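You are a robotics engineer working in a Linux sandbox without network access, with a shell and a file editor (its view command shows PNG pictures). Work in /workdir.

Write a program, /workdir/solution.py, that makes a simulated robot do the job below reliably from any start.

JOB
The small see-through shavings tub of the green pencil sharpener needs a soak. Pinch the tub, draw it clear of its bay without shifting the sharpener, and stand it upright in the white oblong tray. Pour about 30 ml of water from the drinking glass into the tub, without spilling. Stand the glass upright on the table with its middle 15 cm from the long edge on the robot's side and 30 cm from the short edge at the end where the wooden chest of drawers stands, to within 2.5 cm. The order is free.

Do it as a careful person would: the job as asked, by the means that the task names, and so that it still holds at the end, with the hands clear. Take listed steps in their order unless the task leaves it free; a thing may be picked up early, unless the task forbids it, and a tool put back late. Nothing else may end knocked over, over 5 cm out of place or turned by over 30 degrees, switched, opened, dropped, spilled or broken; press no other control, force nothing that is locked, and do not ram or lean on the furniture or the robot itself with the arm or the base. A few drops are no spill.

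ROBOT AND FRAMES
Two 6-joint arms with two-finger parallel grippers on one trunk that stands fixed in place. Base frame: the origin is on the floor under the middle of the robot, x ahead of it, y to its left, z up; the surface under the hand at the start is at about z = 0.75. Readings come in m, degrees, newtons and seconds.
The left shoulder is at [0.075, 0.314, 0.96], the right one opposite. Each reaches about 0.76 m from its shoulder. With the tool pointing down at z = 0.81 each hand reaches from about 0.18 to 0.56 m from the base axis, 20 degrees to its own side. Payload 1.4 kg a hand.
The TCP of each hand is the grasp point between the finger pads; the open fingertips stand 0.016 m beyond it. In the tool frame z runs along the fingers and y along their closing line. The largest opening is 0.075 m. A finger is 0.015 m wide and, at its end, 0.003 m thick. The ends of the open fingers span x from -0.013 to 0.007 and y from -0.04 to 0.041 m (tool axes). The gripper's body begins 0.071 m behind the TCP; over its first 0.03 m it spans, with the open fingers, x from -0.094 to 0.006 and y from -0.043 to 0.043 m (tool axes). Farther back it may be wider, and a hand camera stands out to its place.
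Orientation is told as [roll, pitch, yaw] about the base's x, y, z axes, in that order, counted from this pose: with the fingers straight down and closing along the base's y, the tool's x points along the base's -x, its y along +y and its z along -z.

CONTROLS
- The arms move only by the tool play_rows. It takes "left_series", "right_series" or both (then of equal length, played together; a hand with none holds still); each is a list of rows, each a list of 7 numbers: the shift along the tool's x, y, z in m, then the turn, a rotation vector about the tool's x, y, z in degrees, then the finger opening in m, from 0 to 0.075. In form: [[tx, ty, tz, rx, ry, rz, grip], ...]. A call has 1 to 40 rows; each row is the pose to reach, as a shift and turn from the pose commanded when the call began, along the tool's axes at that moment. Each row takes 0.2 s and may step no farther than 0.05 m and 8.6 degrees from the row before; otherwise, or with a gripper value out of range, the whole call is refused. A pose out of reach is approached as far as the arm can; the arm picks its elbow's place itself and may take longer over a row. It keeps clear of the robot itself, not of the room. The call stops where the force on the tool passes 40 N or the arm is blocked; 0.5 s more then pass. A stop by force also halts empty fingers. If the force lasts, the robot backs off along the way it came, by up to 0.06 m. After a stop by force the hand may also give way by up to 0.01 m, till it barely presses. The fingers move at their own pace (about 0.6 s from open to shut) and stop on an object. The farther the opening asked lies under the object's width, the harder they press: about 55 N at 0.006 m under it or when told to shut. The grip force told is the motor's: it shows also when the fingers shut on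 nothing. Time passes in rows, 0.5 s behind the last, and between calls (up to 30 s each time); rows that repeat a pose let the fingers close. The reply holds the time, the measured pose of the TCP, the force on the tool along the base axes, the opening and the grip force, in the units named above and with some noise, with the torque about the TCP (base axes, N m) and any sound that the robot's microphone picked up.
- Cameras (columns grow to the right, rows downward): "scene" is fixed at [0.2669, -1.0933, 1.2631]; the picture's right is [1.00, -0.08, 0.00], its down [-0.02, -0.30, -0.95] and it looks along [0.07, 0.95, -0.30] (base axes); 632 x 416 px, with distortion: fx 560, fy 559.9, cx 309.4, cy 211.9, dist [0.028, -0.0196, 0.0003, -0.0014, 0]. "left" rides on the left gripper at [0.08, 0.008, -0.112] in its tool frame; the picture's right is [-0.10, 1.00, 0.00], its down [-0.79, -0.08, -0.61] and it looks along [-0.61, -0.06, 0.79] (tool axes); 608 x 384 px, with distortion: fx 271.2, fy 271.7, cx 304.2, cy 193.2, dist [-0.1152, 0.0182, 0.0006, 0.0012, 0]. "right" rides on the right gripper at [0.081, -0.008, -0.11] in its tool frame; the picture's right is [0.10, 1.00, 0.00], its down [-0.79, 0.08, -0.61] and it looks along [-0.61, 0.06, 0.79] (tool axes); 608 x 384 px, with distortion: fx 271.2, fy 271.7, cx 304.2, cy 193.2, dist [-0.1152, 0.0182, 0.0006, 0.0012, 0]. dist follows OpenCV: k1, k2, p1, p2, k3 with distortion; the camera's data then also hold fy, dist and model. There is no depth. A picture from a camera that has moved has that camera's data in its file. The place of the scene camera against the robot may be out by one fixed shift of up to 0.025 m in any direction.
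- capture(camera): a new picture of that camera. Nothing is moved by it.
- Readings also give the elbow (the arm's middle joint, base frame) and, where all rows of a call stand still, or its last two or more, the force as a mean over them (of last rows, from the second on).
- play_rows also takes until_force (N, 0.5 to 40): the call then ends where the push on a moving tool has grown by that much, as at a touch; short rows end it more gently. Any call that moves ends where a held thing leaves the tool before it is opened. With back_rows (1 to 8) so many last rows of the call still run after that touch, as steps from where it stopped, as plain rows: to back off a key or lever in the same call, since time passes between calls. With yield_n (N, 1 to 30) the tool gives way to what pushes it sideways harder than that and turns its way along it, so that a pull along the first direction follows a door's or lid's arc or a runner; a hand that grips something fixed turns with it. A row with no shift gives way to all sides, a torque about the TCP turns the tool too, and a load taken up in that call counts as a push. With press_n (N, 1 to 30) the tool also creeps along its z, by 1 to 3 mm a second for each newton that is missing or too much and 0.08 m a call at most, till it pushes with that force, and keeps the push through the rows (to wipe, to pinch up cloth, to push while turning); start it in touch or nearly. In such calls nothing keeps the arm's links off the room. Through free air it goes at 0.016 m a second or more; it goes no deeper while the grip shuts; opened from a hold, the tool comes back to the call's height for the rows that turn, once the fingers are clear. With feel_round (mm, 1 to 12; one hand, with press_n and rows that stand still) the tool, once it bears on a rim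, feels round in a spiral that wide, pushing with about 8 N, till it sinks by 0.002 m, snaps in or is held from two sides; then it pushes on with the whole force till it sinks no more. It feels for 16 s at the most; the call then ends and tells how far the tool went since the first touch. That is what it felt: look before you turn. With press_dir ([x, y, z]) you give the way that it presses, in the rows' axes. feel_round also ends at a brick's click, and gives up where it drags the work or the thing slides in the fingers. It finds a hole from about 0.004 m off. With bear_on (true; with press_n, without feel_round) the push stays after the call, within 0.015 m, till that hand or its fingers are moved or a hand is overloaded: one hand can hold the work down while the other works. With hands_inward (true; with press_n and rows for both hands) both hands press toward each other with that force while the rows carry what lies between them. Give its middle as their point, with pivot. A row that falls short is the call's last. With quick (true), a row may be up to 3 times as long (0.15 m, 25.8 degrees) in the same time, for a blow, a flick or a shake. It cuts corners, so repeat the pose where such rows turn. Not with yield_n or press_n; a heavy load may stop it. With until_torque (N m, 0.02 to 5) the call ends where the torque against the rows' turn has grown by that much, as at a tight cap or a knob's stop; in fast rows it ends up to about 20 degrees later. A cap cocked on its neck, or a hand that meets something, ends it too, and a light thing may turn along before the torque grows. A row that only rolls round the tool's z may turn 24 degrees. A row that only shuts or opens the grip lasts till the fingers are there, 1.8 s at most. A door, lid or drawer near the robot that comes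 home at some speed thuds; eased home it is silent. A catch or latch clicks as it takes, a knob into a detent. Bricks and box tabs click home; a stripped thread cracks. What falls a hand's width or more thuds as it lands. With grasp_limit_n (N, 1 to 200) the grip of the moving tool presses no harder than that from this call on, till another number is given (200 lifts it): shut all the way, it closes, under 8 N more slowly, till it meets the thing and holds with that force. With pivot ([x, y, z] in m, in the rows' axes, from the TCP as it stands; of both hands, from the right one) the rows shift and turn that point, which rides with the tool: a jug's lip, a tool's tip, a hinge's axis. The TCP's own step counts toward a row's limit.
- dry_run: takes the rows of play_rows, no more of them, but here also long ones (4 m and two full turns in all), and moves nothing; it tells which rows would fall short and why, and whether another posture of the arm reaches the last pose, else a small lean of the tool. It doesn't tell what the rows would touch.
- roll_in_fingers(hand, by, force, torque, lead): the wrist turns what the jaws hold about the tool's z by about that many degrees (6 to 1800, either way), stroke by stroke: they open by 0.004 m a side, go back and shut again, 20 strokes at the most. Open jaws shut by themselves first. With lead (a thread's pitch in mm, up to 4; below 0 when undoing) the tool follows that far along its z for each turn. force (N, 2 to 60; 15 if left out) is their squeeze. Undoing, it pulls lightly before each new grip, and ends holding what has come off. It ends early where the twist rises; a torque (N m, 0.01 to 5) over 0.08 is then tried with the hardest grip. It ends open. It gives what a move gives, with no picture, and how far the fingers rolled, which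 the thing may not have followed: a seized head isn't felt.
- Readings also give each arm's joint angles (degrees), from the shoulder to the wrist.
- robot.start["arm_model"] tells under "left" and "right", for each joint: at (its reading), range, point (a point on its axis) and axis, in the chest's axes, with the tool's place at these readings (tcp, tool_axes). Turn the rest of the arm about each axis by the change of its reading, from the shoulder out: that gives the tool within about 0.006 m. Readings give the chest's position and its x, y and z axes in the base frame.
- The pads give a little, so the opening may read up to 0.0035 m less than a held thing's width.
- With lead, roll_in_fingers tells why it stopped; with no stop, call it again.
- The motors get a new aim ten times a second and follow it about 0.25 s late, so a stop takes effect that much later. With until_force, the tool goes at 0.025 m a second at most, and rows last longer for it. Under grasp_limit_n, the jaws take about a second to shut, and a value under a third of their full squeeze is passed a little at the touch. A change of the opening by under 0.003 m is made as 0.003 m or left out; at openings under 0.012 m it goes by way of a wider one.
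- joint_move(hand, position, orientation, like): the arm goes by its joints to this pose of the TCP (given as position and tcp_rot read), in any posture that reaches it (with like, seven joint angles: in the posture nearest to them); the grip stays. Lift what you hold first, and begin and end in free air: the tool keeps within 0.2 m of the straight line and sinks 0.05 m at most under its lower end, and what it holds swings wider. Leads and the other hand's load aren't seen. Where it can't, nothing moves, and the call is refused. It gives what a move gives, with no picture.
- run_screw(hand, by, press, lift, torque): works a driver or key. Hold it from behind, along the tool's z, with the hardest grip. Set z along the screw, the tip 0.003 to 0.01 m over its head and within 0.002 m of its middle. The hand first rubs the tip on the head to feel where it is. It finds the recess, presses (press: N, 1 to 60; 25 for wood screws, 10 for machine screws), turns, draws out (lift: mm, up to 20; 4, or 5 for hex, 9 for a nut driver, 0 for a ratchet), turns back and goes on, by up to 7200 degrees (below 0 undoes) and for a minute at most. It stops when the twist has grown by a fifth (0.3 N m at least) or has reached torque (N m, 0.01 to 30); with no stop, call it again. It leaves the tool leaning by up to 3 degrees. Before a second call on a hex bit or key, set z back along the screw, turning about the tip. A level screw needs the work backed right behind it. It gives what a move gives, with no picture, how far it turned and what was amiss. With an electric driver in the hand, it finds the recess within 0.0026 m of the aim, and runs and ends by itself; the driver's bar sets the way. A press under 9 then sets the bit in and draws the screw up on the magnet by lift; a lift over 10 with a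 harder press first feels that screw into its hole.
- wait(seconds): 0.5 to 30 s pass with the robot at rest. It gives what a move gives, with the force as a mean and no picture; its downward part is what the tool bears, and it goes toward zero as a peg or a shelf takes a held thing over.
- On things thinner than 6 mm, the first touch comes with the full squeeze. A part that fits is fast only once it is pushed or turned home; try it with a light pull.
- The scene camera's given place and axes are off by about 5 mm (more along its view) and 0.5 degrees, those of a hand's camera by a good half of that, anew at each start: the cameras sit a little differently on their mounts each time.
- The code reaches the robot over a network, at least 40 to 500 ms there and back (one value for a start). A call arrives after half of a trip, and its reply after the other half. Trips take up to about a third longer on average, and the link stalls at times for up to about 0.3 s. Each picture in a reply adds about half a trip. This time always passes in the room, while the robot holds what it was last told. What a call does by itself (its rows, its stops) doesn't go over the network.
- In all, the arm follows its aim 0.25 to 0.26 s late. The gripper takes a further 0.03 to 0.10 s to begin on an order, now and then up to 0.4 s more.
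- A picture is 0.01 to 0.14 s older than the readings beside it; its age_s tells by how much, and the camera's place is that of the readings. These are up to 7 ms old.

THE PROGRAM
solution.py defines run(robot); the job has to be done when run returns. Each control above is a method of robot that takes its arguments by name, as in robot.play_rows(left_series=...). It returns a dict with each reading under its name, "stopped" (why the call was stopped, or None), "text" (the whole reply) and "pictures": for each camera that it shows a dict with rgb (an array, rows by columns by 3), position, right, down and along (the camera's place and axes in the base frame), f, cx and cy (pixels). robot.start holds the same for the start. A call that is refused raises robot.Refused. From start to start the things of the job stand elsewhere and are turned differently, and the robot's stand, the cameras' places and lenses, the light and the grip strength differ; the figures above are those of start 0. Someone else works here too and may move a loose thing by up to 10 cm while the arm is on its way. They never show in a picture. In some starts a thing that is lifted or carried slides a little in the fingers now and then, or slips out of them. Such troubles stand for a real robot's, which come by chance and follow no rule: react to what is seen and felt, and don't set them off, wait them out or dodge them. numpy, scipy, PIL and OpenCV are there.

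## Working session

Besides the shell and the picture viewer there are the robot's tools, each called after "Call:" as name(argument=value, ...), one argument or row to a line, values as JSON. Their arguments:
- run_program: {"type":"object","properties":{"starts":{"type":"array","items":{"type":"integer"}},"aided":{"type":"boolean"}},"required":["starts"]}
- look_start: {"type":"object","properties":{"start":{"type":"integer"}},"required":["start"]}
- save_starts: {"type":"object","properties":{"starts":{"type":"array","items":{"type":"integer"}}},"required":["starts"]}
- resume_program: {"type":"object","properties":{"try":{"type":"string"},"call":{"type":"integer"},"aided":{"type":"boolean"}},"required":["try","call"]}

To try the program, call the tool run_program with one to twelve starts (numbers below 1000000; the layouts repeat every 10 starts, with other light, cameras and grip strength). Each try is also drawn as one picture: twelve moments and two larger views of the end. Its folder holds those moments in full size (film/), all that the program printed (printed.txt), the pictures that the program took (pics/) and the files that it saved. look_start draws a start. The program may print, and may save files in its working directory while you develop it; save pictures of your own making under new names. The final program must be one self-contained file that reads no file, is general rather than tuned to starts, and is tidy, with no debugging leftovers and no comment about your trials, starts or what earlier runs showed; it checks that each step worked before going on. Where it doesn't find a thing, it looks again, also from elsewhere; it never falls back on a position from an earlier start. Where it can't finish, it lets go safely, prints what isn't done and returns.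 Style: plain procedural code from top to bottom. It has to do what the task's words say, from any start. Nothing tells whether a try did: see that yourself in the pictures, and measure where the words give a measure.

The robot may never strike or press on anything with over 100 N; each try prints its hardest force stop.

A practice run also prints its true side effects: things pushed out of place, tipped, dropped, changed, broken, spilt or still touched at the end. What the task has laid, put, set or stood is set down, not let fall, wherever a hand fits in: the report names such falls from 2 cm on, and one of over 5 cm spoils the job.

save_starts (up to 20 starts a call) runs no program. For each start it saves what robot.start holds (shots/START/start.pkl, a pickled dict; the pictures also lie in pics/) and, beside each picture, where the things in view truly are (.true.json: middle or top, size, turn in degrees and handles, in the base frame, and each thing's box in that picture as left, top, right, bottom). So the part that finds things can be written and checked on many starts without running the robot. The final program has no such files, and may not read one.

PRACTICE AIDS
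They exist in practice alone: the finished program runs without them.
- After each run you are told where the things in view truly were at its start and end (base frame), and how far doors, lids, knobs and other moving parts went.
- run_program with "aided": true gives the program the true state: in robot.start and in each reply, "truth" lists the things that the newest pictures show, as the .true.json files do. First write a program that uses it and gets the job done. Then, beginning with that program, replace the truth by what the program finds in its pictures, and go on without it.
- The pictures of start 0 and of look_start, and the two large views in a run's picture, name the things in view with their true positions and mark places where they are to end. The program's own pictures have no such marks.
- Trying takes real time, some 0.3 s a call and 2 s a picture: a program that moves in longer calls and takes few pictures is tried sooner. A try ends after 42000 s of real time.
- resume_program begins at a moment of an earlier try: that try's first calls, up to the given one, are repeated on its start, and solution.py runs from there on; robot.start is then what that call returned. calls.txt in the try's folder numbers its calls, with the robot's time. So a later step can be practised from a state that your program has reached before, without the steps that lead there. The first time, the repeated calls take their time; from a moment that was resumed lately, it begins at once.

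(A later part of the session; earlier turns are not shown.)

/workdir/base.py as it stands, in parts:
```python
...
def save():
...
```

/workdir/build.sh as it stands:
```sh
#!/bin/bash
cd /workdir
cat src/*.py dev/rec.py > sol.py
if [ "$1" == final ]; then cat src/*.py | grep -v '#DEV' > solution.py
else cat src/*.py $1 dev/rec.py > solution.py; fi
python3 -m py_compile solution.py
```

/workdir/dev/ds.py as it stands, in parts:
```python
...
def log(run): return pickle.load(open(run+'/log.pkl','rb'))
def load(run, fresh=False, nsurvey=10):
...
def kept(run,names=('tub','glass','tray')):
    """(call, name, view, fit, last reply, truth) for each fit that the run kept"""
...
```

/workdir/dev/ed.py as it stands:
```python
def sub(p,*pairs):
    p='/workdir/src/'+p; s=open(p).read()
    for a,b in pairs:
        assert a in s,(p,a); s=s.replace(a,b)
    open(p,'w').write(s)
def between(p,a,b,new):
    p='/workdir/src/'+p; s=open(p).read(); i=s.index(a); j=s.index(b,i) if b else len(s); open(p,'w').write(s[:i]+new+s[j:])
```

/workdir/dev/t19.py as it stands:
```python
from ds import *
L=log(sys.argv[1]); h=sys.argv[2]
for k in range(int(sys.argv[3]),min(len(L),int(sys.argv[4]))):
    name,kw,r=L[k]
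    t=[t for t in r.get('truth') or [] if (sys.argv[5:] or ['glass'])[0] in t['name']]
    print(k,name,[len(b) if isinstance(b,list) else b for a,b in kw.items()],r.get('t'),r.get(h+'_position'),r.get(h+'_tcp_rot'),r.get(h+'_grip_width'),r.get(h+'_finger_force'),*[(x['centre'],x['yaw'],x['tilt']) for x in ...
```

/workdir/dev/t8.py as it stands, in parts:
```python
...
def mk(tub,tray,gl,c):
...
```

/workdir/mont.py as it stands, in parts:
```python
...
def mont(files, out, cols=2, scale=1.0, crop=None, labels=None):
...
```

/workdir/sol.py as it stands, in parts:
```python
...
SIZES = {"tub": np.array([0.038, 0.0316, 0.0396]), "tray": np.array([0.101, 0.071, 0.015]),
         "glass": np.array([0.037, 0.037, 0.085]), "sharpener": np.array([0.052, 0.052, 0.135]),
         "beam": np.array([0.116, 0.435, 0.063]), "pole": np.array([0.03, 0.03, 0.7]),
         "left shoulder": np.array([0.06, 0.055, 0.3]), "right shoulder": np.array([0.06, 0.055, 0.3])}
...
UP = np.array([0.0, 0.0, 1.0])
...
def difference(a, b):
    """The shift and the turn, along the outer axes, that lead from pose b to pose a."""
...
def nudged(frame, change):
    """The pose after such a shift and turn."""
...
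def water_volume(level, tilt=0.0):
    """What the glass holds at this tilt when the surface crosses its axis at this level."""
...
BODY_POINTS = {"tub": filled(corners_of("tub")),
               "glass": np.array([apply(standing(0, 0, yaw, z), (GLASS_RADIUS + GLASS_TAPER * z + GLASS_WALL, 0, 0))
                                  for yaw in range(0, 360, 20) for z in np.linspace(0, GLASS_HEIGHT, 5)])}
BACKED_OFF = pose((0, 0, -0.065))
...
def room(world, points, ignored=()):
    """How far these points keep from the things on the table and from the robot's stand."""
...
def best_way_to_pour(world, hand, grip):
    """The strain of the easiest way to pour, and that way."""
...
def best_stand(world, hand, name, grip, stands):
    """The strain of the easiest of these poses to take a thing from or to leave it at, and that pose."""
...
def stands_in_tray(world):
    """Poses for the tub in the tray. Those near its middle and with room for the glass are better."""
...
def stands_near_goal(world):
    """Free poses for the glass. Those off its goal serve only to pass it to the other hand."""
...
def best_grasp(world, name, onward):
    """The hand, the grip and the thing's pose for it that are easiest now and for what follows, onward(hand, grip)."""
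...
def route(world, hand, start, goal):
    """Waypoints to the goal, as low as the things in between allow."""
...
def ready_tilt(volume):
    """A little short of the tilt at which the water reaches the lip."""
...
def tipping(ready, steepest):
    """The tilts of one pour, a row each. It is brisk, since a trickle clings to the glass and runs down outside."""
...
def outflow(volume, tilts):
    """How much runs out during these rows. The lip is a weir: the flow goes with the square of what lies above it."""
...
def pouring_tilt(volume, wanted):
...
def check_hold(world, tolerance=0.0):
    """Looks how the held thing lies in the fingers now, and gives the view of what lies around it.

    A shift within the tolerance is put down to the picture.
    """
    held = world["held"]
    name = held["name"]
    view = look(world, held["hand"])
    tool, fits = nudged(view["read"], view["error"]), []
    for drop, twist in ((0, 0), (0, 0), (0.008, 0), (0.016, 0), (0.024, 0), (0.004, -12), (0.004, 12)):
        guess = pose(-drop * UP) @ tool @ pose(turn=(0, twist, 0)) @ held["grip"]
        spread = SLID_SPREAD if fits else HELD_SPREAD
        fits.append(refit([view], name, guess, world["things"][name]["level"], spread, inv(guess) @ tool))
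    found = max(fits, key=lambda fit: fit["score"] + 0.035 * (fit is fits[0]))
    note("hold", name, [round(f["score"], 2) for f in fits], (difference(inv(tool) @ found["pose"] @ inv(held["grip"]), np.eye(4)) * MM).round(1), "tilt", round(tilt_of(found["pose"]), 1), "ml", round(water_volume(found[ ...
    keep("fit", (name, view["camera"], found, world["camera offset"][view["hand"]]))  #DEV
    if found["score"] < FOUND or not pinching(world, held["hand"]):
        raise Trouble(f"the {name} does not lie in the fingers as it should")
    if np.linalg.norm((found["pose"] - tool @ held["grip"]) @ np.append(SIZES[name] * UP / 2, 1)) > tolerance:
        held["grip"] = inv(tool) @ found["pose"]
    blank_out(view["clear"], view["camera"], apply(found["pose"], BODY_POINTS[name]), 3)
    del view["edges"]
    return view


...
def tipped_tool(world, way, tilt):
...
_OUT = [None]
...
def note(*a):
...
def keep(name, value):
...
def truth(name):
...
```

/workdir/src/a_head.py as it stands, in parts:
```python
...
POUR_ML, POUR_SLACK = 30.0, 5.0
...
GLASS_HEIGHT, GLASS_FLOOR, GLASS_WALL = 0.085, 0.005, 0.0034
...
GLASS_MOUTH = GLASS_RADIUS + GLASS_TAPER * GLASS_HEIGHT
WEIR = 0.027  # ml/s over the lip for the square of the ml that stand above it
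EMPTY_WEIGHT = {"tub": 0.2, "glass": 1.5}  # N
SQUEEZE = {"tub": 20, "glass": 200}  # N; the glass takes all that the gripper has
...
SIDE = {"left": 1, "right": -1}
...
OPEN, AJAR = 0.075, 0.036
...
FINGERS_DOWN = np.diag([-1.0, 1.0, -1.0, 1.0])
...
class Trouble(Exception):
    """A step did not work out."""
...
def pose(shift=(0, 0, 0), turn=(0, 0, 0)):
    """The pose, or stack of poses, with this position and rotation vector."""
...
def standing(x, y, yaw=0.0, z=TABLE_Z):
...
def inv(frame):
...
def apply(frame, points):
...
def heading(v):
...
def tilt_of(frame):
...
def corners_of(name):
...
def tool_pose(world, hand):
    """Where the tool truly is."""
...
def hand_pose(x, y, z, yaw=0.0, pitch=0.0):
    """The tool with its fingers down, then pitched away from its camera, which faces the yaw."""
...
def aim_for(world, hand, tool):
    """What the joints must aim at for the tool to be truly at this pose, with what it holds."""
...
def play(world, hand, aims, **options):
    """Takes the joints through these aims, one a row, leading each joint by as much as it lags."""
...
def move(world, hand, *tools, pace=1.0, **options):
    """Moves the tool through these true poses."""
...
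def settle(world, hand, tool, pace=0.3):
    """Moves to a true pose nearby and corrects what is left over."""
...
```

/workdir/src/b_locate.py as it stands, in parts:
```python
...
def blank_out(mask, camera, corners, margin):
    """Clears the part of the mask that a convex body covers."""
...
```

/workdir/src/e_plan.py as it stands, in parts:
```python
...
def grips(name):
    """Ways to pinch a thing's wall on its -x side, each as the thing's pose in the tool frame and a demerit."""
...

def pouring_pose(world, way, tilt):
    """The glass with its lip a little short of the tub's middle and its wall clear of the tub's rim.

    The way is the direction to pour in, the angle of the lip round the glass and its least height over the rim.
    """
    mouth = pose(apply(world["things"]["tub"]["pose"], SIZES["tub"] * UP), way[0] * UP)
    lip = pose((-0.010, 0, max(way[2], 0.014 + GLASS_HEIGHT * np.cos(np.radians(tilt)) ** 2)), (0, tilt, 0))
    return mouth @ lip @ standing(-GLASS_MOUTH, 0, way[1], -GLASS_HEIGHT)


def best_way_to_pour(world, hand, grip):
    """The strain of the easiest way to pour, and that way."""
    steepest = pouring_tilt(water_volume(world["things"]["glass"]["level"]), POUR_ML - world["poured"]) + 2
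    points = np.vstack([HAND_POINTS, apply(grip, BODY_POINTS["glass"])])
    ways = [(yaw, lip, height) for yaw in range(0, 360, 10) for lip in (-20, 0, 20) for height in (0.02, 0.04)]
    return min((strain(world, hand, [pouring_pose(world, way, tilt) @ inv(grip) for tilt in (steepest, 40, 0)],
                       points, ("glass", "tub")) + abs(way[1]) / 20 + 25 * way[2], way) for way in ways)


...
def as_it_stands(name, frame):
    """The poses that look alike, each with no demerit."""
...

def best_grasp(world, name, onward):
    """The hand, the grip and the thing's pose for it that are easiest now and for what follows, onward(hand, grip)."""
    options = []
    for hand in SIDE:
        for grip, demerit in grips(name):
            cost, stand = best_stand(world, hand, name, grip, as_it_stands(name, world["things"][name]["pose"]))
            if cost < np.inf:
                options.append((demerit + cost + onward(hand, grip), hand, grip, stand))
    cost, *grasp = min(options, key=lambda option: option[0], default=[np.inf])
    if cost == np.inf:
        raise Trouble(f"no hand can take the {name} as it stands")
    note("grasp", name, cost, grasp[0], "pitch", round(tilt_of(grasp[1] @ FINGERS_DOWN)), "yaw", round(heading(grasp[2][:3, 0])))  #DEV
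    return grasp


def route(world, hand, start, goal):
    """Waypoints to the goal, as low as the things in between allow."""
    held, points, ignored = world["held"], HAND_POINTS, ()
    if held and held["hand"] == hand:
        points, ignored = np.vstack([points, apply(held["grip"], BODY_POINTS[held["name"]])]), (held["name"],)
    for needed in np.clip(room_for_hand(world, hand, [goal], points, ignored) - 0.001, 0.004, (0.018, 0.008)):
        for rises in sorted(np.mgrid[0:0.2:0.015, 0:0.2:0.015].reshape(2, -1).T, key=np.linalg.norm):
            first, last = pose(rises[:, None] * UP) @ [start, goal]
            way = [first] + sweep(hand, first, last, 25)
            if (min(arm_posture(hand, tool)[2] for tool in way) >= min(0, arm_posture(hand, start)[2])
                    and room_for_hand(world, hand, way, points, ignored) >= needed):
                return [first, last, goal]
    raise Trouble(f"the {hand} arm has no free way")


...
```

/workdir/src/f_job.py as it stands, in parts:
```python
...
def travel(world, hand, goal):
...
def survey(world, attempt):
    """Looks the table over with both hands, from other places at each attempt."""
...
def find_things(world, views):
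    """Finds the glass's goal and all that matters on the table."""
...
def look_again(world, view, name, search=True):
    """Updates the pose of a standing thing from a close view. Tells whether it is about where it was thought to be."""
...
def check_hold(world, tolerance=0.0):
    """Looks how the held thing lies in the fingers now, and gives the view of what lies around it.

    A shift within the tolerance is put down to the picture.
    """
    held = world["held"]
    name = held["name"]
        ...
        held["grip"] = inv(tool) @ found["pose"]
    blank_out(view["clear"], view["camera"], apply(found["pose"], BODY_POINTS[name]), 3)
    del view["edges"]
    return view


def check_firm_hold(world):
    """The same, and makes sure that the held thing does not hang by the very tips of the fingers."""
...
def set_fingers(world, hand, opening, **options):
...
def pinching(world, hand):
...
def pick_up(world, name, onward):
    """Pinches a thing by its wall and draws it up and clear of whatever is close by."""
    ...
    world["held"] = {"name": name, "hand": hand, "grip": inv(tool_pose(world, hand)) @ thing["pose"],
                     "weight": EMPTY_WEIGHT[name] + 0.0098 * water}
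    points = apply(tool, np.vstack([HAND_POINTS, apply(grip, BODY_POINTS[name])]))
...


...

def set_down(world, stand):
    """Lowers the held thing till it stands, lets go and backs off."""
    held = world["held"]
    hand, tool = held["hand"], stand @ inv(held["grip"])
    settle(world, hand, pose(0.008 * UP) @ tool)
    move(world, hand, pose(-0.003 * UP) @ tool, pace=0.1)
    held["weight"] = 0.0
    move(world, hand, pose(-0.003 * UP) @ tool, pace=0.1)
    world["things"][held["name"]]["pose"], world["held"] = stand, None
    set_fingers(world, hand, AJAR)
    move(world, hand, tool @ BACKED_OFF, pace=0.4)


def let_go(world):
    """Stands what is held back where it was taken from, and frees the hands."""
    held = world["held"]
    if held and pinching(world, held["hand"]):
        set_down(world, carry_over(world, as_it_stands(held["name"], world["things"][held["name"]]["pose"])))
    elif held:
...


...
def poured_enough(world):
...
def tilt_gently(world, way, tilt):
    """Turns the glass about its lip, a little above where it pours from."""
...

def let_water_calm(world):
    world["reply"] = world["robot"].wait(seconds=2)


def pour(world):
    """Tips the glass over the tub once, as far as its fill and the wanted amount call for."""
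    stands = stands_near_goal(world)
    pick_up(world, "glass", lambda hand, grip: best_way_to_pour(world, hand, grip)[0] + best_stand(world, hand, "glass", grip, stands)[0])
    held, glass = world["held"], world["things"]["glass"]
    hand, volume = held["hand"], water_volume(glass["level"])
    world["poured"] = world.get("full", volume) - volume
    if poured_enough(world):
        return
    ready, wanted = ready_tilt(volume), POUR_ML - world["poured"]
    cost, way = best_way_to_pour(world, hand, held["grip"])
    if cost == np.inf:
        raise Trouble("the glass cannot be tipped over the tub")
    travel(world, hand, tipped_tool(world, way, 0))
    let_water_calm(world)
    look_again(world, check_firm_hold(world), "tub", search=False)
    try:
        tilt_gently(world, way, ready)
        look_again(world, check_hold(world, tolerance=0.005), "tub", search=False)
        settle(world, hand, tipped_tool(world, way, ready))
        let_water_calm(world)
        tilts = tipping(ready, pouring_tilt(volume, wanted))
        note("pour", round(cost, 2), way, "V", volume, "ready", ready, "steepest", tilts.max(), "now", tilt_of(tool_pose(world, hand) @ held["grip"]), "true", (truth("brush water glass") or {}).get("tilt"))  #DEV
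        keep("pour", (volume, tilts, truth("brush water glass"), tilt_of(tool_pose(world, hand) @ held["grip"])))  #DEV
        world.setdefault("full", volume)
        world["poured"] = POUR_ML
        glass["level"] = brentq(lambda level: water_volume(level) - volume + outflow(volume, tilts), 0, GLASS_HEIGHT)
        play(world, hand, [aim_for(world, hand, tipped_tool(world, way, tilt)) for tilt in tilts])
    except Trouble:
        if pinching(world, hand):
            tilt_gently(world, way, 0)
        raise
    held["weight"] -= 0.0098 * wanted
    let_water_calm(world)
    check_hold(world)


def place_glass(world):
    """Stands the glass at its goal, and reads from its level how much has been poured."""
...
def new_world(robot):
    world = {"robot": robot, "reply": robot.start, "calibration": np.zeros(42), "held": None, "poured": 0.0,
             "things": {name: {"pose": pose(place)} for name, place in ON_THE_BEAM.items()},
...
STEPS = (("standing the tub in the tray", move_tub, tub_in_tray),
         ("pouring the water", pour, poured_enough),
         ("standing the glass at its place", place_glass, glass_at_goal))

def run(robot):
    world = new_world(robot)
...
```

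```bash
cd /workdir/dev; cat > t24.py <<'EOF'
from ds import *
import re
rows=[]
for run in sorted(sum((glob.glob('/workdir/runs/%s_*'%a) for a in sys.argv[1:]),[])):
    if not os.path.exists(run+'/keep.pkl'): continue
    K=pickle.load(open(run+'/keep.pkl','rb')); txt=open(run+'/say.txt').read()
    if 'pour' not in K: continue
    k,(V,tilts,tr,now)=K['pour'][0]
    got=[float(b) for a,b in re.findall(r'\[(\d+)\] poured (\S+)',txt) if int(a)>k][0]
    pitch=[int(b) for a,b in re.findall(r'\[(\d+)\] grasp glass .* pitch (\d+)',txt) if int(a)<k][-1]
    way=re.findall(r'\] pour \S+ \((.*?)\)',txt)[0]
    G=[g for g in kept(run,('glass',)) if g[0]<=k][-5:]
    tools=[g[2]['camera']@inv(g[2]['mount']) for g in G]; gr=[inv(t)@g[3]['pose'] for t,g in zip(tools,G)]
    T=[tilt_of(tools[-1]@g) for g in gr]
    lean=[np.degrees(np.arcsin(g[1,2]))*np.sign(g[1,3]) for g in gr]
    rows.append([got,V,pitch,now-ready_tilt(V),T[2]-T[3],T[4]-T[3],water_volume(G[0][3]['level'])-V,lean[3],G[3][4][G[3][2]['hand']+'_grip_width']*1000,(G[4][4][G[3][2]['hand']+'_grip_width']-G[3][4][G[3][2]['hand']+'_grip_width'])*1000])
    print(run[-12:],G[0][2]['hand'][0],way,np.round(rows[-1],1))
R=np.array(rows); print('mean',R[:,0].mean(),'sd',R[:,0].std())
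for j,n in enumerate('V pitch now lift tilted dV lean width dwidth'.split(),1): print(n,'r %.2f slope %.2f sd %.2f mean %.2f'%(np.corrcoef(R[:,0],R[:,j])[0,1],np.polyfit(R[:,j],R[:,0],1)[0],R[:,j].std(),R[:,j].mean()))
np.save('/tmp/R.npy',R)
EOF
python3 t24.py 016 025 026
```

```text
/016_start11 r 140, 0, 0.02 [ 33.1 125.1  35.    0.   -0.1   0.   -0.7   1.6   5.6   0. ]
/016_start12 l 190, 0, 0.04 [ 29.3 113.5  15.   -0.4   0.   -0.8   0.5  -1.5   5.7   0. ]
/016_start13 l 70, 0, 0.04 [ 33.5 110.3  15.   -0.1   1.8  -0.2   0.5  -1.9   5.    0. ]
/016_start15 r 310, 0, 0.04 [ 25.9 100.8  35.    0.   -0.5  -0.2  -0.9   1.3   5.3  -0.3]
/016_start19 r 130, 20, 0.04 [ 26.  128.3   6.   -0.3   0.2  -0.1   1.9   0.5   6.1   0. ]
s/016_start6 r 150, 0, 0.02 [ 30.8 103.   25.    0.1   0.1   1.7  -0.5   0.4   4.   -0.3]
s/016_start8 r 130, 0, 0.02 [ 29.4 130.8  35.    0.   -0.5  -1.   -0.    2.9   5.7   0. ]
s/016_start9 l 160, 0, 0.04 [ 28.7 106.1  45.    0.1  -0.4  -0.5   1.1   2.    7.8  -0.2]
025_start100 r 150, 0, 0.02 [ 28.9 137.7  35.    0.   -0.   -0.7  -0.1   2.6   5.7   0. ]
025_start101 r 130, 0, 0.02 [ 24.5 134.6  35.   -0.2  -0.7  -1.1   0.1   2.9   5.5   0. ]
025_start102 l 190, 0, 0.02 [ 22.2 139.9  25.   -0.   -0.5  -1.8  -0.2   0.3   4.9   0. ]
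025_start103 l 50, 0, 0.02 [ 26.6 117.2  25.    0.1  -0.3  -0.8  -0.2   0.2   5.4   0. ]
025_start104 r 140, 0, 0.02 [ 29.  123.3  35.   -0.1   0.   -1.7   0.3   0.7   5.1   0. ]
025_start106 r 150, 0, 0.02 [ 24.9 103.7  25.   -0.2   0.4  -1.1   0.2  -0.3   5.1   0. ]
025_start107 l 200, 0, 0.02 [ 30.4 136.8  35.    0.1   0.2  -0.3   0.8   0.3   7.    0. ]
025_start108 r 130, 0, 0.02 [ 30.  117.   35.    0.   -0.1  -0.9  -1.2   2.2   6.1   0. ]
025_start109 r 130, 20, 0.04 [ 33.9 103.4  25.   -0.1   0.6   0.3  -0.8  -0.7   5.3   0. ]
026_start111 r 320, 0, 0.02 [ 27.7 140.5  35.    0.3   0.5  -0.4  -0.5   0.8   5.4   0. ]
026_start114 r 310, -20, 0.02 [ 30.3 107.3  35.   -0.2   1.   -1.1  -0.3   2.4   5.8   0. ]
026_start118 r 100, 20, 0.02 [ 28.6 104.1  35.   -0.2  -0.2   0.2  -0.8   2.6   5.9   0. ]
026_start121 r 330, 0, 0.02 [ 27.5 124.2  35.   -0.    2.4   0.3  -0.4   1.4   5.8   0. ]
026_start124 r 320, 0, 0.02 [ 28.7 117.2  35.    0.   -0.1  -0.1  -0.7   2.5   5.8   0. ]
026_start128 r 100, 20, 0.02 [ 29.6 110.3  35.    0.    0.6   0.4   0.3   2.    6.    0. ]
026_start131 r 320, 0, 0.02 [ 28.3 127.9  35.   -0.1   0.2  -0.1   0.4   1.3   5.3   0. ]
026_start134 r 320, 0, 0.02 [ 25.2 126.9  35.   -0.    0.6   0.    0.2   1.9   5.7   0. ]
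026_start138 r 320, 0, 0.02 [ 28.1 130.8  35.    0.1  -0.5  -0.4  -0.1   2.6   5.6   0. ]
mean 28.517584615384614 sd 2.7015644030097583
V r -0.32 slope -0.07 sd 12.64 mean 120.02
pitch r -0.00 slope -0.00 sd 8.28 mean 30.81
now r 0.09 slope 1.57 sd 0.15 mean -0.04
lift r 0.31 slope 1.22 sd 0.70 mean 0.19
tilted r 0.42 slope 1.58 sd 0.71 mean -0.38
dV r -0.17 slope -0.70 sd 0.67 mean -0.04
lean r -0.19 slope -0.40 sd 1.31 mean 1.19
width r 0.05 slope 0.21 sd 0.68 mean 5.64
dwidth r 0.01 slope 0.36 sd 0.09 mean -0.03
```

```bash
cd /workdir/dev; python3 - <<'EOF'
from ds import *
import sol
for W in (.027,.024,.023,.022):
    out=[]
    for V in (100,120,140):
        for want in (30,7):
            sol.WEIR=W; t=pouring_tilt(V,want); sol.WEIR=.027; out.append(round(outflow(V,tipping(ready_tilt(V),t)),1))
    print(W,out)
EOF
python3 - <<'EOF'
from ed import *
sub('f_job.py',('''    if np.linalg.norm((found["pose"] - tool @ held["grip"]) @ np.append(SIZES[name] * UP / 2, 1)) > tolerance:
        held["grip"] = inv(tool) @ found["pose"]
''','''    expected = tool @ held["grip"]
    shift = np.linalg.norm((found["pose"] - expected) @ np.append(SIZES[name] * UP / 2, 1))
    held["grip"] = inv(tool) @ nudged(expected, difference(found["pose"], expected) * (1 if shift > tolerance else 0.35))
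'''),('A shift within the tolerance is put down to the picture.','A shift within the tolerance is mostly put down to the picture.'))
EOF
```

```text
0.027 [30.0, 7.0, 30.0, 6.9, 30.0, 7.0]
0.024 [31.9, 7.7, 31.9, 7.6, 31.9, 7.6]
0.023 [32.6, 7.9, 32.6, 7.9, 32.7, 7.9]
0.022 [33.4, 8.1, 33.4, 8.2, 33.5, 8.1]
```

```bash
cd /workdir/dev; python3 t19.py ../runs/025_start106 right 52 60 | cut -c1-170;  python3 t19.py ../runs/025_start106 right 52 60 tub | cut -c1-170 | awk '{print $1,$(NF-4),$(NF-3),$(NF-2),$(NF-1),$NF}'; grep -E 'find|grasp' ../runs/025_start106/say.txt | cut -c1-190 | head -12; cat > t25.py <<'EOF'
# crops of the tray from the last survey-like views of a run
from ds import *
ims=[];lab=[]
for run in sys.argv[1:]:
    L=log(run); best=[]
    for k,(name,kw,r) in list(enumerate(L))[-26:]:
        if name!='capture': continue
        p=r['pictures'][kw['camera']]; t=[t for t in r['truth'] if 'tub' in t['name']]
        if not t: continue
        d=np.array(t[0]['centre'])-p['position']; c=np.array([d@p['right'],d@p['down']])/(d@p['along'])*p['f']+(p['cx'],p['cy'])
        if 90<c[0]<520 and 40<c[1]<200 and d@p['along']>0: best.append((np.linalg.norm(d),k,c,p))
    for d,k,c,p in sorted(best,key=lambda b:b[0])[:2]:
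        s=int(272*.22/d); ims.append(cv2.resize(cv2.getRectSubPix(np.asarray(p['rgb'])[...,::-1].copy(),(s,s),tuple(map(float,c))),(320,320),interpolation=cv2.INTER_CUBIC)); lab.append(run[-3:]+' %d'%k)
mont(ims,'/workdir/v/a.png',4,labels=lab)
EOF
python3 t25.py ../runs/025_start10{0,1,2,6,8,9}
```

```text
52 play_rows [4, 200] 124.2 [0.4419, -0.3432, 0.8207] [3.9, -22.8, 19.8] 0.0051 52.1 ([0.434, -0.312, 0.794], 26.0, 3) 
53 play_rows [7] 127.1 [0.4429, -0.343, 0.8615] [4.5, -22.6, 19.5] 0.0051 51.8 ([0.434, -0.31, 0.835], 26.0, 3) 
54 capture ['right'] None None None None None ([0.434, -0.31, 0.835], 26.0, 3) 
55 play_rows [13] 131.9 [0.4694, -0.1748, 0.8916] [1.6, -24.9, 51.6] 0.0 40.3 ([0.447, -0.182, 0.797], 105.0, 0) stopped in row 12 (right hand): the held thing left the t
56 play_rows [4] 134.8 [0.4697, -0.1753, 0.8918] [1.5, -24.9, 51.6] 0.0 39.5 ([0.447, -0.182, 0.797], 105.0, 0) 
57 play_rows [4] 136.8 [0.4695, -0.1755, 0.8916] [1.5, -24.9, 51.5] 0.0358 0.0 ([0.447, -0.182, 0.797], 105.0, 0) 
58 play_rows [20] 141.7 [0.2306, -0.478, 0.9851] [0.9, -6.0, -38.6] 0.0358 0.1 ([0.447, -0.182, 0.797], 105.0, 0) 
59 play_rows [4] 144.3 [0.2306, -0.4781, 0.9852] [0.9, -6.0, -38.6] 0.0358 0.0 ([0.447, -0.182, 0.797], 105.0, 0) 
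52 ([0.405, -0.112, 0.774], -169.0, 0)
53 ([0.405, -0.112, 0.774], -169.0, 0)
54 ([0.405, -0.112, 0.774], -169.0, 0)
55 the held thing left the
56 ([0.408, -0.112, 0.774], -167.0, 0)
57 ([0.408, -0.112, 0.774], -167.0, 0)
58 ([0.408, -0.112, 0.774], -167.0, 0)
59 ([0.408, -0.112, 0.774], -167.0, 0)
[24] find tray [(0.9, 0), (0.57, 13), (0.9, 0), (0.9, 0), (0.32, 202), (0.9, 0), (0.42, 29), (0.41, 43)] [ 0.412 -0.121  0.75 ] -0.0002 0.897 0.0047
[24] find glass [(0.48, 0), (0.48, 0), (0.17, 508), (0.14, 537), (0.48, 0), (0.14, 480), (0.15, 498), (0.13, 517)] [ 0.439 -0.307  0.75 ] 0.0408 0.4802 0.0011
[24] find tub [(0.52, 0), (0.17, 542), (0.25, 62), (0.16, 501), (0.2, 331), (0.17, 145), (0.19, 75), (0.15, 154)] [0.485 0.242 0.75 ] 0.0001 0.5237 0.0117
[24] grasp tub 1.3596 left pitch 25 yaw 52
[44] grasp glass 1.9659 right pitch 25 yaw 110
[82] find tray [(0.85, 0), (0.85, 0), (0.85, 0), (0.52, 23), (0.45, 42), (0.41, 52), (0.85, 0), (0.38, 55)] [ 0.415 -0.122  0.75 ] 0.0013 0.8492 0.0105
[82] find glass [(0.34, 0), (0.16, 378), (0.33, 0), (0.14, 77), (0.12, 67), (0.15, 67), (0.15, 150), (0.11, 349)] [ 0.455 -0.175  0.755] 0.0392 0.3708 0.0609
[82] find tub [(0.33, 0), (0.18, 75), (0.15, 79), (0.17, 250), (0.14, 73), (0.15, 328), (0.15, 373), (0.15, 353)] [ 0.416 -0.112  0.754] 0.0001 0.4575 0.6311
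[82] grasp glass 2.0663 right pitch 25 yaw 110
[84] find glass [(0.33, 0), (0.29, 4), (0.22, 20), (0.17, 55), (0.17, 68), (0.17, 33), (0.14, 102), (0.14, 74)] [ 0.46  -0.169  0.75 ] 0.0376 0.3269 0.0084
[137] find tray [(0.89, 0), (0.6, 13), (0.52, 24), (0.89, 0), (0.44, 49), (0.42, 42), (0.39, 31), (0.32, 202)] [ 0.415 -0.122  0.75 ] -0.0001 0.8875 0.0028
[137] find glass [(0.53, 0), (0.19, 186), (0.18, 236), (0.16, 187), (0.16, 193), (0.53, 0), (0.53, 0), (0.11, 170)] [0.428 0.069 0.75 ] 0.0317 0.5282 0.0039
```

View /workdir/v/a.png

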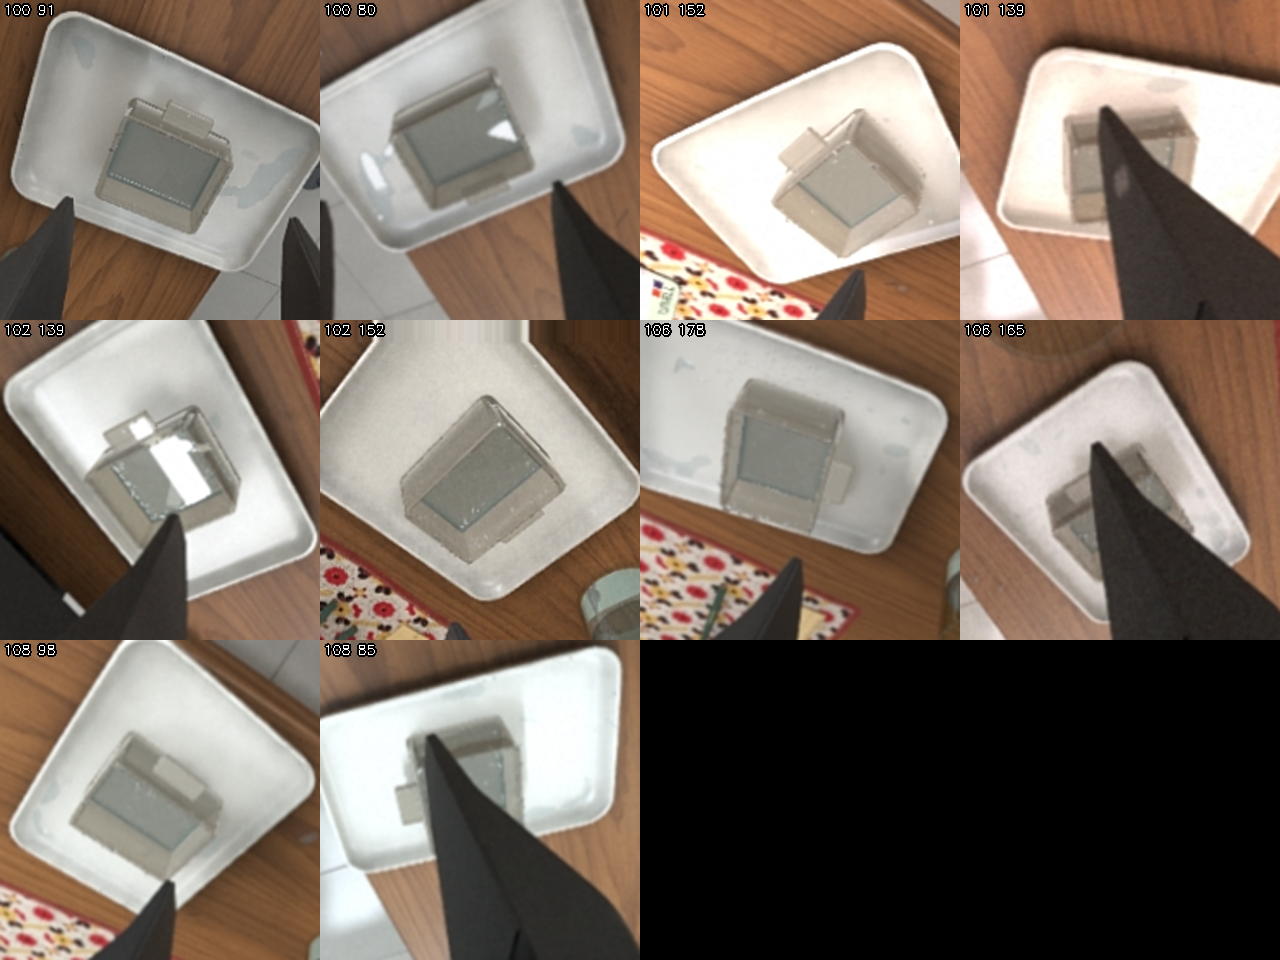

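```bash
cd /workdir/dev; python3 - <<'EOF'
from ed import *
sub('a_head.py',('WEIR = 0.027 ','WEIR = 0.0245 '))
between('e_plan.py','def pouring_pose','def best_way_to_pour','''def pouring_pose(world, way, tilt):
    """The glass at this tilt, on its way from beside the tub till its lip is a little short of the tub's middle.

    The way is the direction to pour in, the angle of the lip round the glass, and whether room is so short
    that the glass keeps high and starts above the tub.
    """
    yaw, lip_angle, cramped = way
    height = 0.014 + GLASS_HEIGHT * np.cos(np.radians(tilt)) ** 2
    lip = (-0.01, 0, max(height, 0.04)) if cramped else (-0.01 - 0.0015 * max(0, 36 - tilt), 0, np.clip(height, 0.02, 0.075))
    mouth = pose(apply(world["things"]["tub"]["pose"], SIZES["tub"] * UP), yaw * UP)
    return mouth @ pose(lip, (0, tilt, 0)) @ standing(-GLASS_MOUTH, 0, lip_angle, -GLASS_HEIGHT)


''')
sub('e_plan.py',('ways = [(yaw, lip, height) for yaw in range(0, 360, 10) for lip in (-20, 0, 20) for height in (0.02, 0.04)]','ways = [(yaw, lip, cramped) for yaw in range(0, 360, 10) for lip in (-20, 0, 20) for cramped in (False, True)]'),
('+ 25 * way[2], way)','+ 0.8 * way[2], way)'))
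EOF
cd ..; ./build.sh; cd dev; python3 t8.py | grep -E 'glass|layout|   no' | cut -c1-220 | grep -v layout
```

```text
[-1] grasp glass 1.9902 right pitch 35 yaw 130
   glass head   40 spare  52 room 178 | pour (150, 0, False) ['head   60 spare  58 room  78', 'head   60 spare  29 room  53'] | head   20 spare  27 room  53 3.0
[-1] grasp glass 1.8615 right pitch 35 yaw 110
   glass head   20 spare  57 room 154 | pour (140, 0, False) ['head   50 spare  56 room  78', 'head   50 spare  27 room  53'] | head   10 spare  28 room  98 2.6
[-1] grasp glass 3.5859 left pitch 35 yaw 150
   glass head -120 spare  49 room  44 | pour (250, -20, False) ['head  -40 spare  23 room  55', 'head  -65 spare  20 room  40'] | head  -80 spare  26 room  55 3.7
[-1] grasp glass 2.3445 left pitch 15 yaw -20
   glass head -109 spare  27 room  64 | pour (70, 0, False) ['head  -20 spare  34 room  51', 'head  -19 spare  22 room  21'] | head   20 spare  41 room  50 6.0
[-1] grasp glass 1.8666 right pitch 35 yaw 120
   glass head   30 spare  53 room 176 | pour (140, 0, False) ['head   50 spare  57 room  87', 'head   50 spare  29 room  53'] | head   10 spare  28 room  65 2.6
[-1] grasp glass 2.6998 right pitch 35 yaw -140
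   glass head  -50 spare  45 room 115 | pour (310, 0, True) ['head   39 spare  59 room  44', 'head   39 spare  31 room  19'] | head   90 spare  35 room  53 3.6
[-1] grasp glass 1.7036 right pitch 25 yaw 120
   glass head   30 spare  53 room 107 | pour (140, 0, False) ['head   50 spare  47 room  77', 'head   50 spare  25 room  55'] | head    0 spare  48 room  49 2.2
[-1] grasp glass 2.1155 right pitch 35 yaw 170
   glass head   80 spare  26 room  94 | pour (150, 0, False) ['head   60 spare  58 room  78', 'head   60 spare  22 room  42'] | head   30 spare  45 room  68 3.6
[-1] grasp glass 1.9236 right pitch 35 yaw 130
   glass head   40 spare  51 room 149 | pour (140, 0, False) ['head   50 spare  56 room  78', 'head   50 spare  25 room  53'] | head   10 spare  28 room  91 2.7
[-1] grasp glass 4.268 right pitch 6 yaw -150
   glass head  -60 spare  37 room  75 | pour (280, 0, False) ['head    9 spare  38 room  37', 'head    9 spare  10 room  14'] | head   90 spare  31 room  39 3.3
```

```bash
cd /workdir/dev; cat > t26.py <<'EOF'
from t8 import *
sol._OUT[0]=None
def rand(seed):
    rng=np.random.default_rng(seed); U=rng.uniform
    while True:
        c=(rng.choice([.25,.25,.3,.35,.4,.45]),rng.choice([-.4,-.35,-.3,-.25]))
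        l=((c[0]+U(-.04,.17),c[1]+U(.44,.7),U(0,360)),(c[0]+U(-.05,.04),c[1]+U(.18,.35),U(0,180)),(c[0]+U(-.075,.08),c[1]+U(-.03,.13)),c)
        w=mk(*l); T=w['things']
        if min(room(w,apply(T[n]['pose'],BODY_POINTS[n]),(n,)) for n in ('tub','glass'))>.001 and room(w,apply(w['goal'],BODY_POINTS['glass']),('tub','glass'))>0 and apply(T['tray']['pose'],corners_of('tray'))[:,0].min()>c[0]-.15: return l,w
def plan(w):
    P={h:hand_pose(0.24, 0.49 * SIDE[h], 0.99, 40 * SIDE[h], 10) for h in SIDE}; out=[]
    st=stands_in_tray(w); h,g,s=best_grasp(w,'tub',lambda h,g:best_stand(w,h,'tub',g,st)[0]); c,e=best_stand(w,h,'tub',g,st)
    route(w,h,P[h],s@inv(g)@BACKED_OFF); w['held']=dict(name='tub',hand=h,grip=g,weight=.2); route(w,h,pose(.04*UP)@s@inv(g),pose(.03*UP)@e@inv(g))
    w['held']=None; w['things']['tub']['pose']=e; route(w,h,e@inv(g)@BACKED_OFF,P[h]); out+=[h[0],round(c,1)]
    ng=stands_near_goal(w)
    h,g,s=best_grasp(w,'glass',lambda h,g:best_way_to_pour(w,h,g)[0]+best_stand(w,h,'glass',g,ng)[0])
    c,y=best_way_to_pour(w,h,g); c2,e=best_stand(w,h,'glass',g,ng)
    route(w,h,P[h],s@inv(g)@BACKED_OFF); w['held']=dict(name='glass',hand=h,grip=g,weight=2.6)
    r=route(w,h,pose((.025,0,.04))@s@inv(g),tipped_tool(w,y,0)); r2=route(w,h,tipped_tool(w,y,0),pose(.03*UP)@e@inv(g))
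    w['held']=None; w['things']['glass']['pose']=e; route(w,h,e@inv(g)@BACKED_OFF,P[h])
    return out+[h[0],y,round(c,1),round(c2,1),'off',int(1000*np.linalg.norm(difference(e,w['goal'])[:2])),'carry',[int(1000*(max((t@g)[2,3] for t in x)-.75)) for x in (r,r2)]]
if __name__=='__main__':
  for seed in range(int(sys.argv[1]),int(sys.argv[2])):
    l,w=rand(seed)
    try: o=plan(w); print(seed,'ok' if o[4]<5 and o[7]<16 and max(o[9])<90 else 'HM',*o)
    except Trouble as x: print(seed,'FAIL',x,[np.round(a,3).tolist() for a in l])
EOF
export OMP_NUM_THREADS=1; (timeout 560 python3 t26.py 0 50 > /tmp/f1 &  timeout 560 python3 t26.py 50 100 > /tmp/f2; wait); cat /tmp/f1 /tmp/f2 | grep -c ok; cat /tmp/f1 /tmp/f2 | grep -v ok; head -8 /tmp/f1
```

```text
96
19 HM l 2.6 r (270, -20, False) 4.2 4.3 off 9 carry [63, 123]
35 HM l 2.9 r (120, 20, True) 9.5 0.5 off 0 carry [72, 72]
79 HM l 3.1 r (270, -20, True) 6.3 0.8 off 0 carry [72, 132]
93 FAIL the left arm has no free way [[0.615, 0.3, 53.856], [0.462, -0.075, 168.349], [0.412, -0.399], [0.45, -0.4]]
0 ok l 0.5 r (130, 0, False) 1.1 0.5 off 0 carry [40, 63]
1 ok l 0.5 r (280, 0, False) 1.0 0.4 off 0 carry [70, 45]
2 ok l 0.5 r (140, 0, False) 1.0 0.6 off 0 carry [40, 63]
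3 ok l 0.6 r (140, 0, False) 1.3 0.3 off 0 carry [40, 63]
4 ok l 0.5 l (70, 0, False) 1.0 0.3 off 0 carry [40, 63]
5 ok l 0.6 r (180, 0, True) 1.9 3.7 off 10 carry [72, 72]
6 ok l 0.5 r (160, 0, False) 1.0 0.5 off 0 carry [40, 63]
7 ok l 1.2 r (280, 0, False) 1.6 1.0 off 0 carry [70, 45]
```

```bash
cd /workdir/dev; python3 - <<'EOF'
import re,glob,numpy as np
E=[]
for run in sorted(glob.glob('/workdir/runs/016_*')+glob.glob('/workdir/runs/02[56]_*')):
    txt=open(run+'/say.txt').read()
    for k in map(int,re.findall(r'\[(\d+)\] pour ',txt)):
        H=[(int(a),float(b)) for a,b in re.findall(r'\[(\d+)\] hold glass .* ml (\S+)',txt)]
        V=float(re.findall(r'\[%d\] pour .* V (\S+)'%k,txt)[0]); V0=float(re.findall(r'\] pour .* V (\S+)',txt)[0])
        got=[float(b) for a,b in re.findall(r'\[(\d+)\] poured (\S+)',txt) if int(a)>k][0]-(V0-V)
        b=[v for c,v in H if c<=k][-2]; a=[v for c,v in H if c>k][0]
        E.append((b-a-got,V-a-got)); print(run[-12:],'%.1f %.1f %.1f'%(got,b-a,V-a),end=' | ')
print(); print(np.mean(E,0),np.std(E,0))
EOF
```

```text
/016_start11 33.1 34.4 36.9 | /016_start12 29.3 29.1 33.0 | /016_start13 33.5 35.2 36.2 | /016_start15 25.9 26.5 28.4 | /016_start19 26.0 30.2 30.5 | s/016_start6 30.8 32.2 34.8 | s/016_start8 29.4 30.6 34.1 | s/016_start9 28.7 30.6 30.6 | 025_start100 28.9 28.1 32.6 | 025_start101 24.5 26.2 31.2 | 025_start101 7.1 5.2 8.5 | 025_start102 22.2 22.2 28.3 | 025_start102 4.8 4.0 10.4 | 025_start103 26.6 27.2 29.9 | 025_start104 29.0 29.9 31.9 | 025_start106 24.9 26.6 29.1 | 025_start107 30.4 29.8 34.9 | 025_start108 30.0 29.1 31.8 | 025_start109 33.9 34.5 35.5 | 026_start111 27.7 25.7 31.2 | 026_start114 30.3 29.9 31.0 | 026_start118 28.6 27.2 30.2 | 026_start121 27.5 27.4 29.6 | 026_start124 28.7 28.3 31.2 | 026_start128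 29.6 30.6 31.0 | 026_start131 28.3 28.5 31.5 | 026_start134 25.2 24.1 27.0 | 026_start138 28.1 28.4 31.6 | 
[0.29551786 3.18703929] [1.32747399 1.46202588]
```

```bash
cd /workdir/dev; python3 - <<'EOF'
from ed import *
between('f_job.py','def set_down','def let_go','''def set_down(world, stand):
    """Lowers the held thing till it stands, lets go and backs off."""
    held = world["held"]
    hand, tool = held["hand"], stand @ inv(held["grip"])
    try:
        settle(world, hand, pose(0.008 * UP) @ tool)
        move(world, hand, pose(-0.003 * UP) @ tool, pace=0.1)
        held["weight"] = 0.0
        move(world, hand, pose(-0.003 * UP) @ tool, pace=0.1)
    except Trouble as trouble:
        print(f"The {held['name']} came to stand early: {trouble}.")
        tool = tool_pose(world, hand)
    world["things"][held["name"]]["pose"], world["held"] = stand, None
    set_fingers(world, hand, AJAR)
    move(world, hand, tool @ BACKED_OFF, pace=0.4)


''')
between('f_job.py','def let_water_calm','def place_glass','''def let_water_calm(world):
    world["reply"] = world["robot"].wait(seconds=2)


def tip_once(world, way, volume, wanted):
    """Tips the glass over the tub and back, as far as its fill and the wanted amount call for."""
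    held, ready = world["held"], ready_tilt(volume)
    hand, tilts = held["hand"], tipping(ready, pouring_tilt(volume, wanted))
    try:
        tilt_gently(world, way, ready)
        look_again(world, check_hold(world, tolerance=0.005), "tub", search=False)
        settle(world, hand, tipped_tool(world, way, ready))
        let_water_calm(world)
        note("pour", 0, way, "V", volume, "ready", ready, "steepest", tilts.max(), "now", tilt_of(tool_pose(world, hand) @ held["grip"]), "true", (truth("brush water glass") or {}).get("tilt"))  #DEV
        keep("pour", (volume, tilts, truth("brush water glass"), tilt_of(tool_pose(world, hand) @ held["grip"])))  #DEV
        world.setdefault("full", volume)
        world["things"]["glass"]["level"] = brentq(lambda level: water_volume(level) - volume + outflow(volume, tilts), 0, GLASS_HEIGHT)
        play(world, hand, [aim_for(world, hand, tipped_tool(world, way, tilt)) for tilt in tilts])
    except Trouble:
        if pinching(world, hand):
            tilt_gently(world, way, 0)
        raise
    held["weight"] -= ML_WEIGHT * wanted


def pour(world):
    """Pours what is still missing in the tub, and checks by how much the water in the glass has sunk."""
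    stands = stands_near_goal(world)
    pick_up(world, "glass", lambda hand, grip: (best_way_to_pour(world, hand, grip)[0]
                                                + best_stand(world, hand, "glass", grip, stands)[0]))
    held, volume = world["held"], water_volume(world["things"]["glass"]["level"])
    world["poured"] = world.get("full", volume) - volume
    if poured_enough(world):
        return
    cost, way = best_way_to_pour(world, held["hand"], held["grip"])
    if cost == np.inf:
        raise Trouble("the glass cannot be tipped over the tub")
    travel(world, held["hand"], tipped_tool(world, way, 0))
    let_water_calm(world)
    look_again(world, check_firm_hold(world), "tub", search=False)
    before = held["water"]
    tip_once(world, way, volume, POUR_ML - world["poured"])
    let_water_calm(world)
    check_hold(world)
    world["poured"] += before - held["water"]
    note("in hand", world["poured"])  #DEV
    if not poured_enough(world):
        raise Trouble("too little water seems to have come out")


''')
between('f_job.py','def run(robot)',None,'''def recover(world):
    """Lets go after a trouble. Tells whether the hands are free again."""
    for _ in range(3):
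        try:
            let_go(world)
            break
        except (Trouble, world["robot"].Refused) as trouble:
            print(f"Trouble in letting go: {trouble}.")
    return not world["held"]


def run(robot):
    world = new_world(robot)
    for attempt in range(8):
        try:
            find_things(world, survey(world, attempt))
            for _, step, done in STEPS:
                if not done(world):
                    step(world)
            verdict = "Done" if world["poured"] < POUR_ML + 1.5 * POUR_SLACK else "Done but for too much water"
            print(f"{verdict}: {world['poured']:.0f} ml are in the tub.")
            return
        except (Trouble, robot.Refused) as trouble:
            print(f"Trouble: {trouble}.")
            note("TROUBLE", trouble)  #DEV
        if not recover(world):
            break
    print("Not done:", ", ".join(name for name, _, done in STEPS if not done(world)) or "a last check", end=".\\n")
''')
sub('f_job.py',('EMPTY_WEIGHT[name] + 0.0098 * water','EMPTY_WEIGHT[name] + ML_WEIGHT * water'),
('''    blank_out(view["clear"], view["camera"], apply(found["pose"], BODY_POINTS[name]), 3)''','''    held["water"] = water_volume(found["level"])
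    blank_out(view["clear"], view["camera"], apply(found["pose"], BODY_POINTS[name]), 3)'''),
('"held": None, "poured": 0.0,','"held": None, "poured": 0.0, "grasps": [],'))
sub('a_head.py',('EMPTY_WEIGHT = {"tub": 0.2, "glass": 1.5}  # N','EMPTY_WEIGHT, ML_WEIGHT = {"tub": 0.2, "glass": 1.5}, 0.0098  # N'))
between('e_plan.py','def best_grasp','def route','''def best_grasp(world, name, onward):
    """The hand, the grip and the thing's pose for it that are easiest now and for what follows, onward(hand, grip).

    A grasp that was chosen before counts as a little worse, so that one that keeps failing gives way to another.
    """
    options = []
    for hand in SIDE:
        for number, (grip, demerit) in enumerate(grips(name)):
            cost, stand = best_stand(world, hand, name, grip, as_it_stands(name, world["things"][name]["pose"]))
            if cost < np.inf:
                cost += demerit + onward(hand, grip) + 0.3 * world["grasps"].count((name, hand, number)) ** 2
                options.append((cost, hand, number, grip, stand))
    if not any(option[0] < np.inf for option in options):
        raise Trouble(f"no hand can take the {name} as it stands")
    cost, hand, number, grip, stand = min(options)
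    world["grasps"].append((name, hand, number))
    note("grasp", name, cost, hand, "pitch", round(tilt_of(grip @ FINGERS_DOWN)), "yaw", round(heading(stand[:3, 0])))  #DEV
    return hand, grip, stand


''')
EOF
cd ..; ./build.sh
```

```text
(no output)
```

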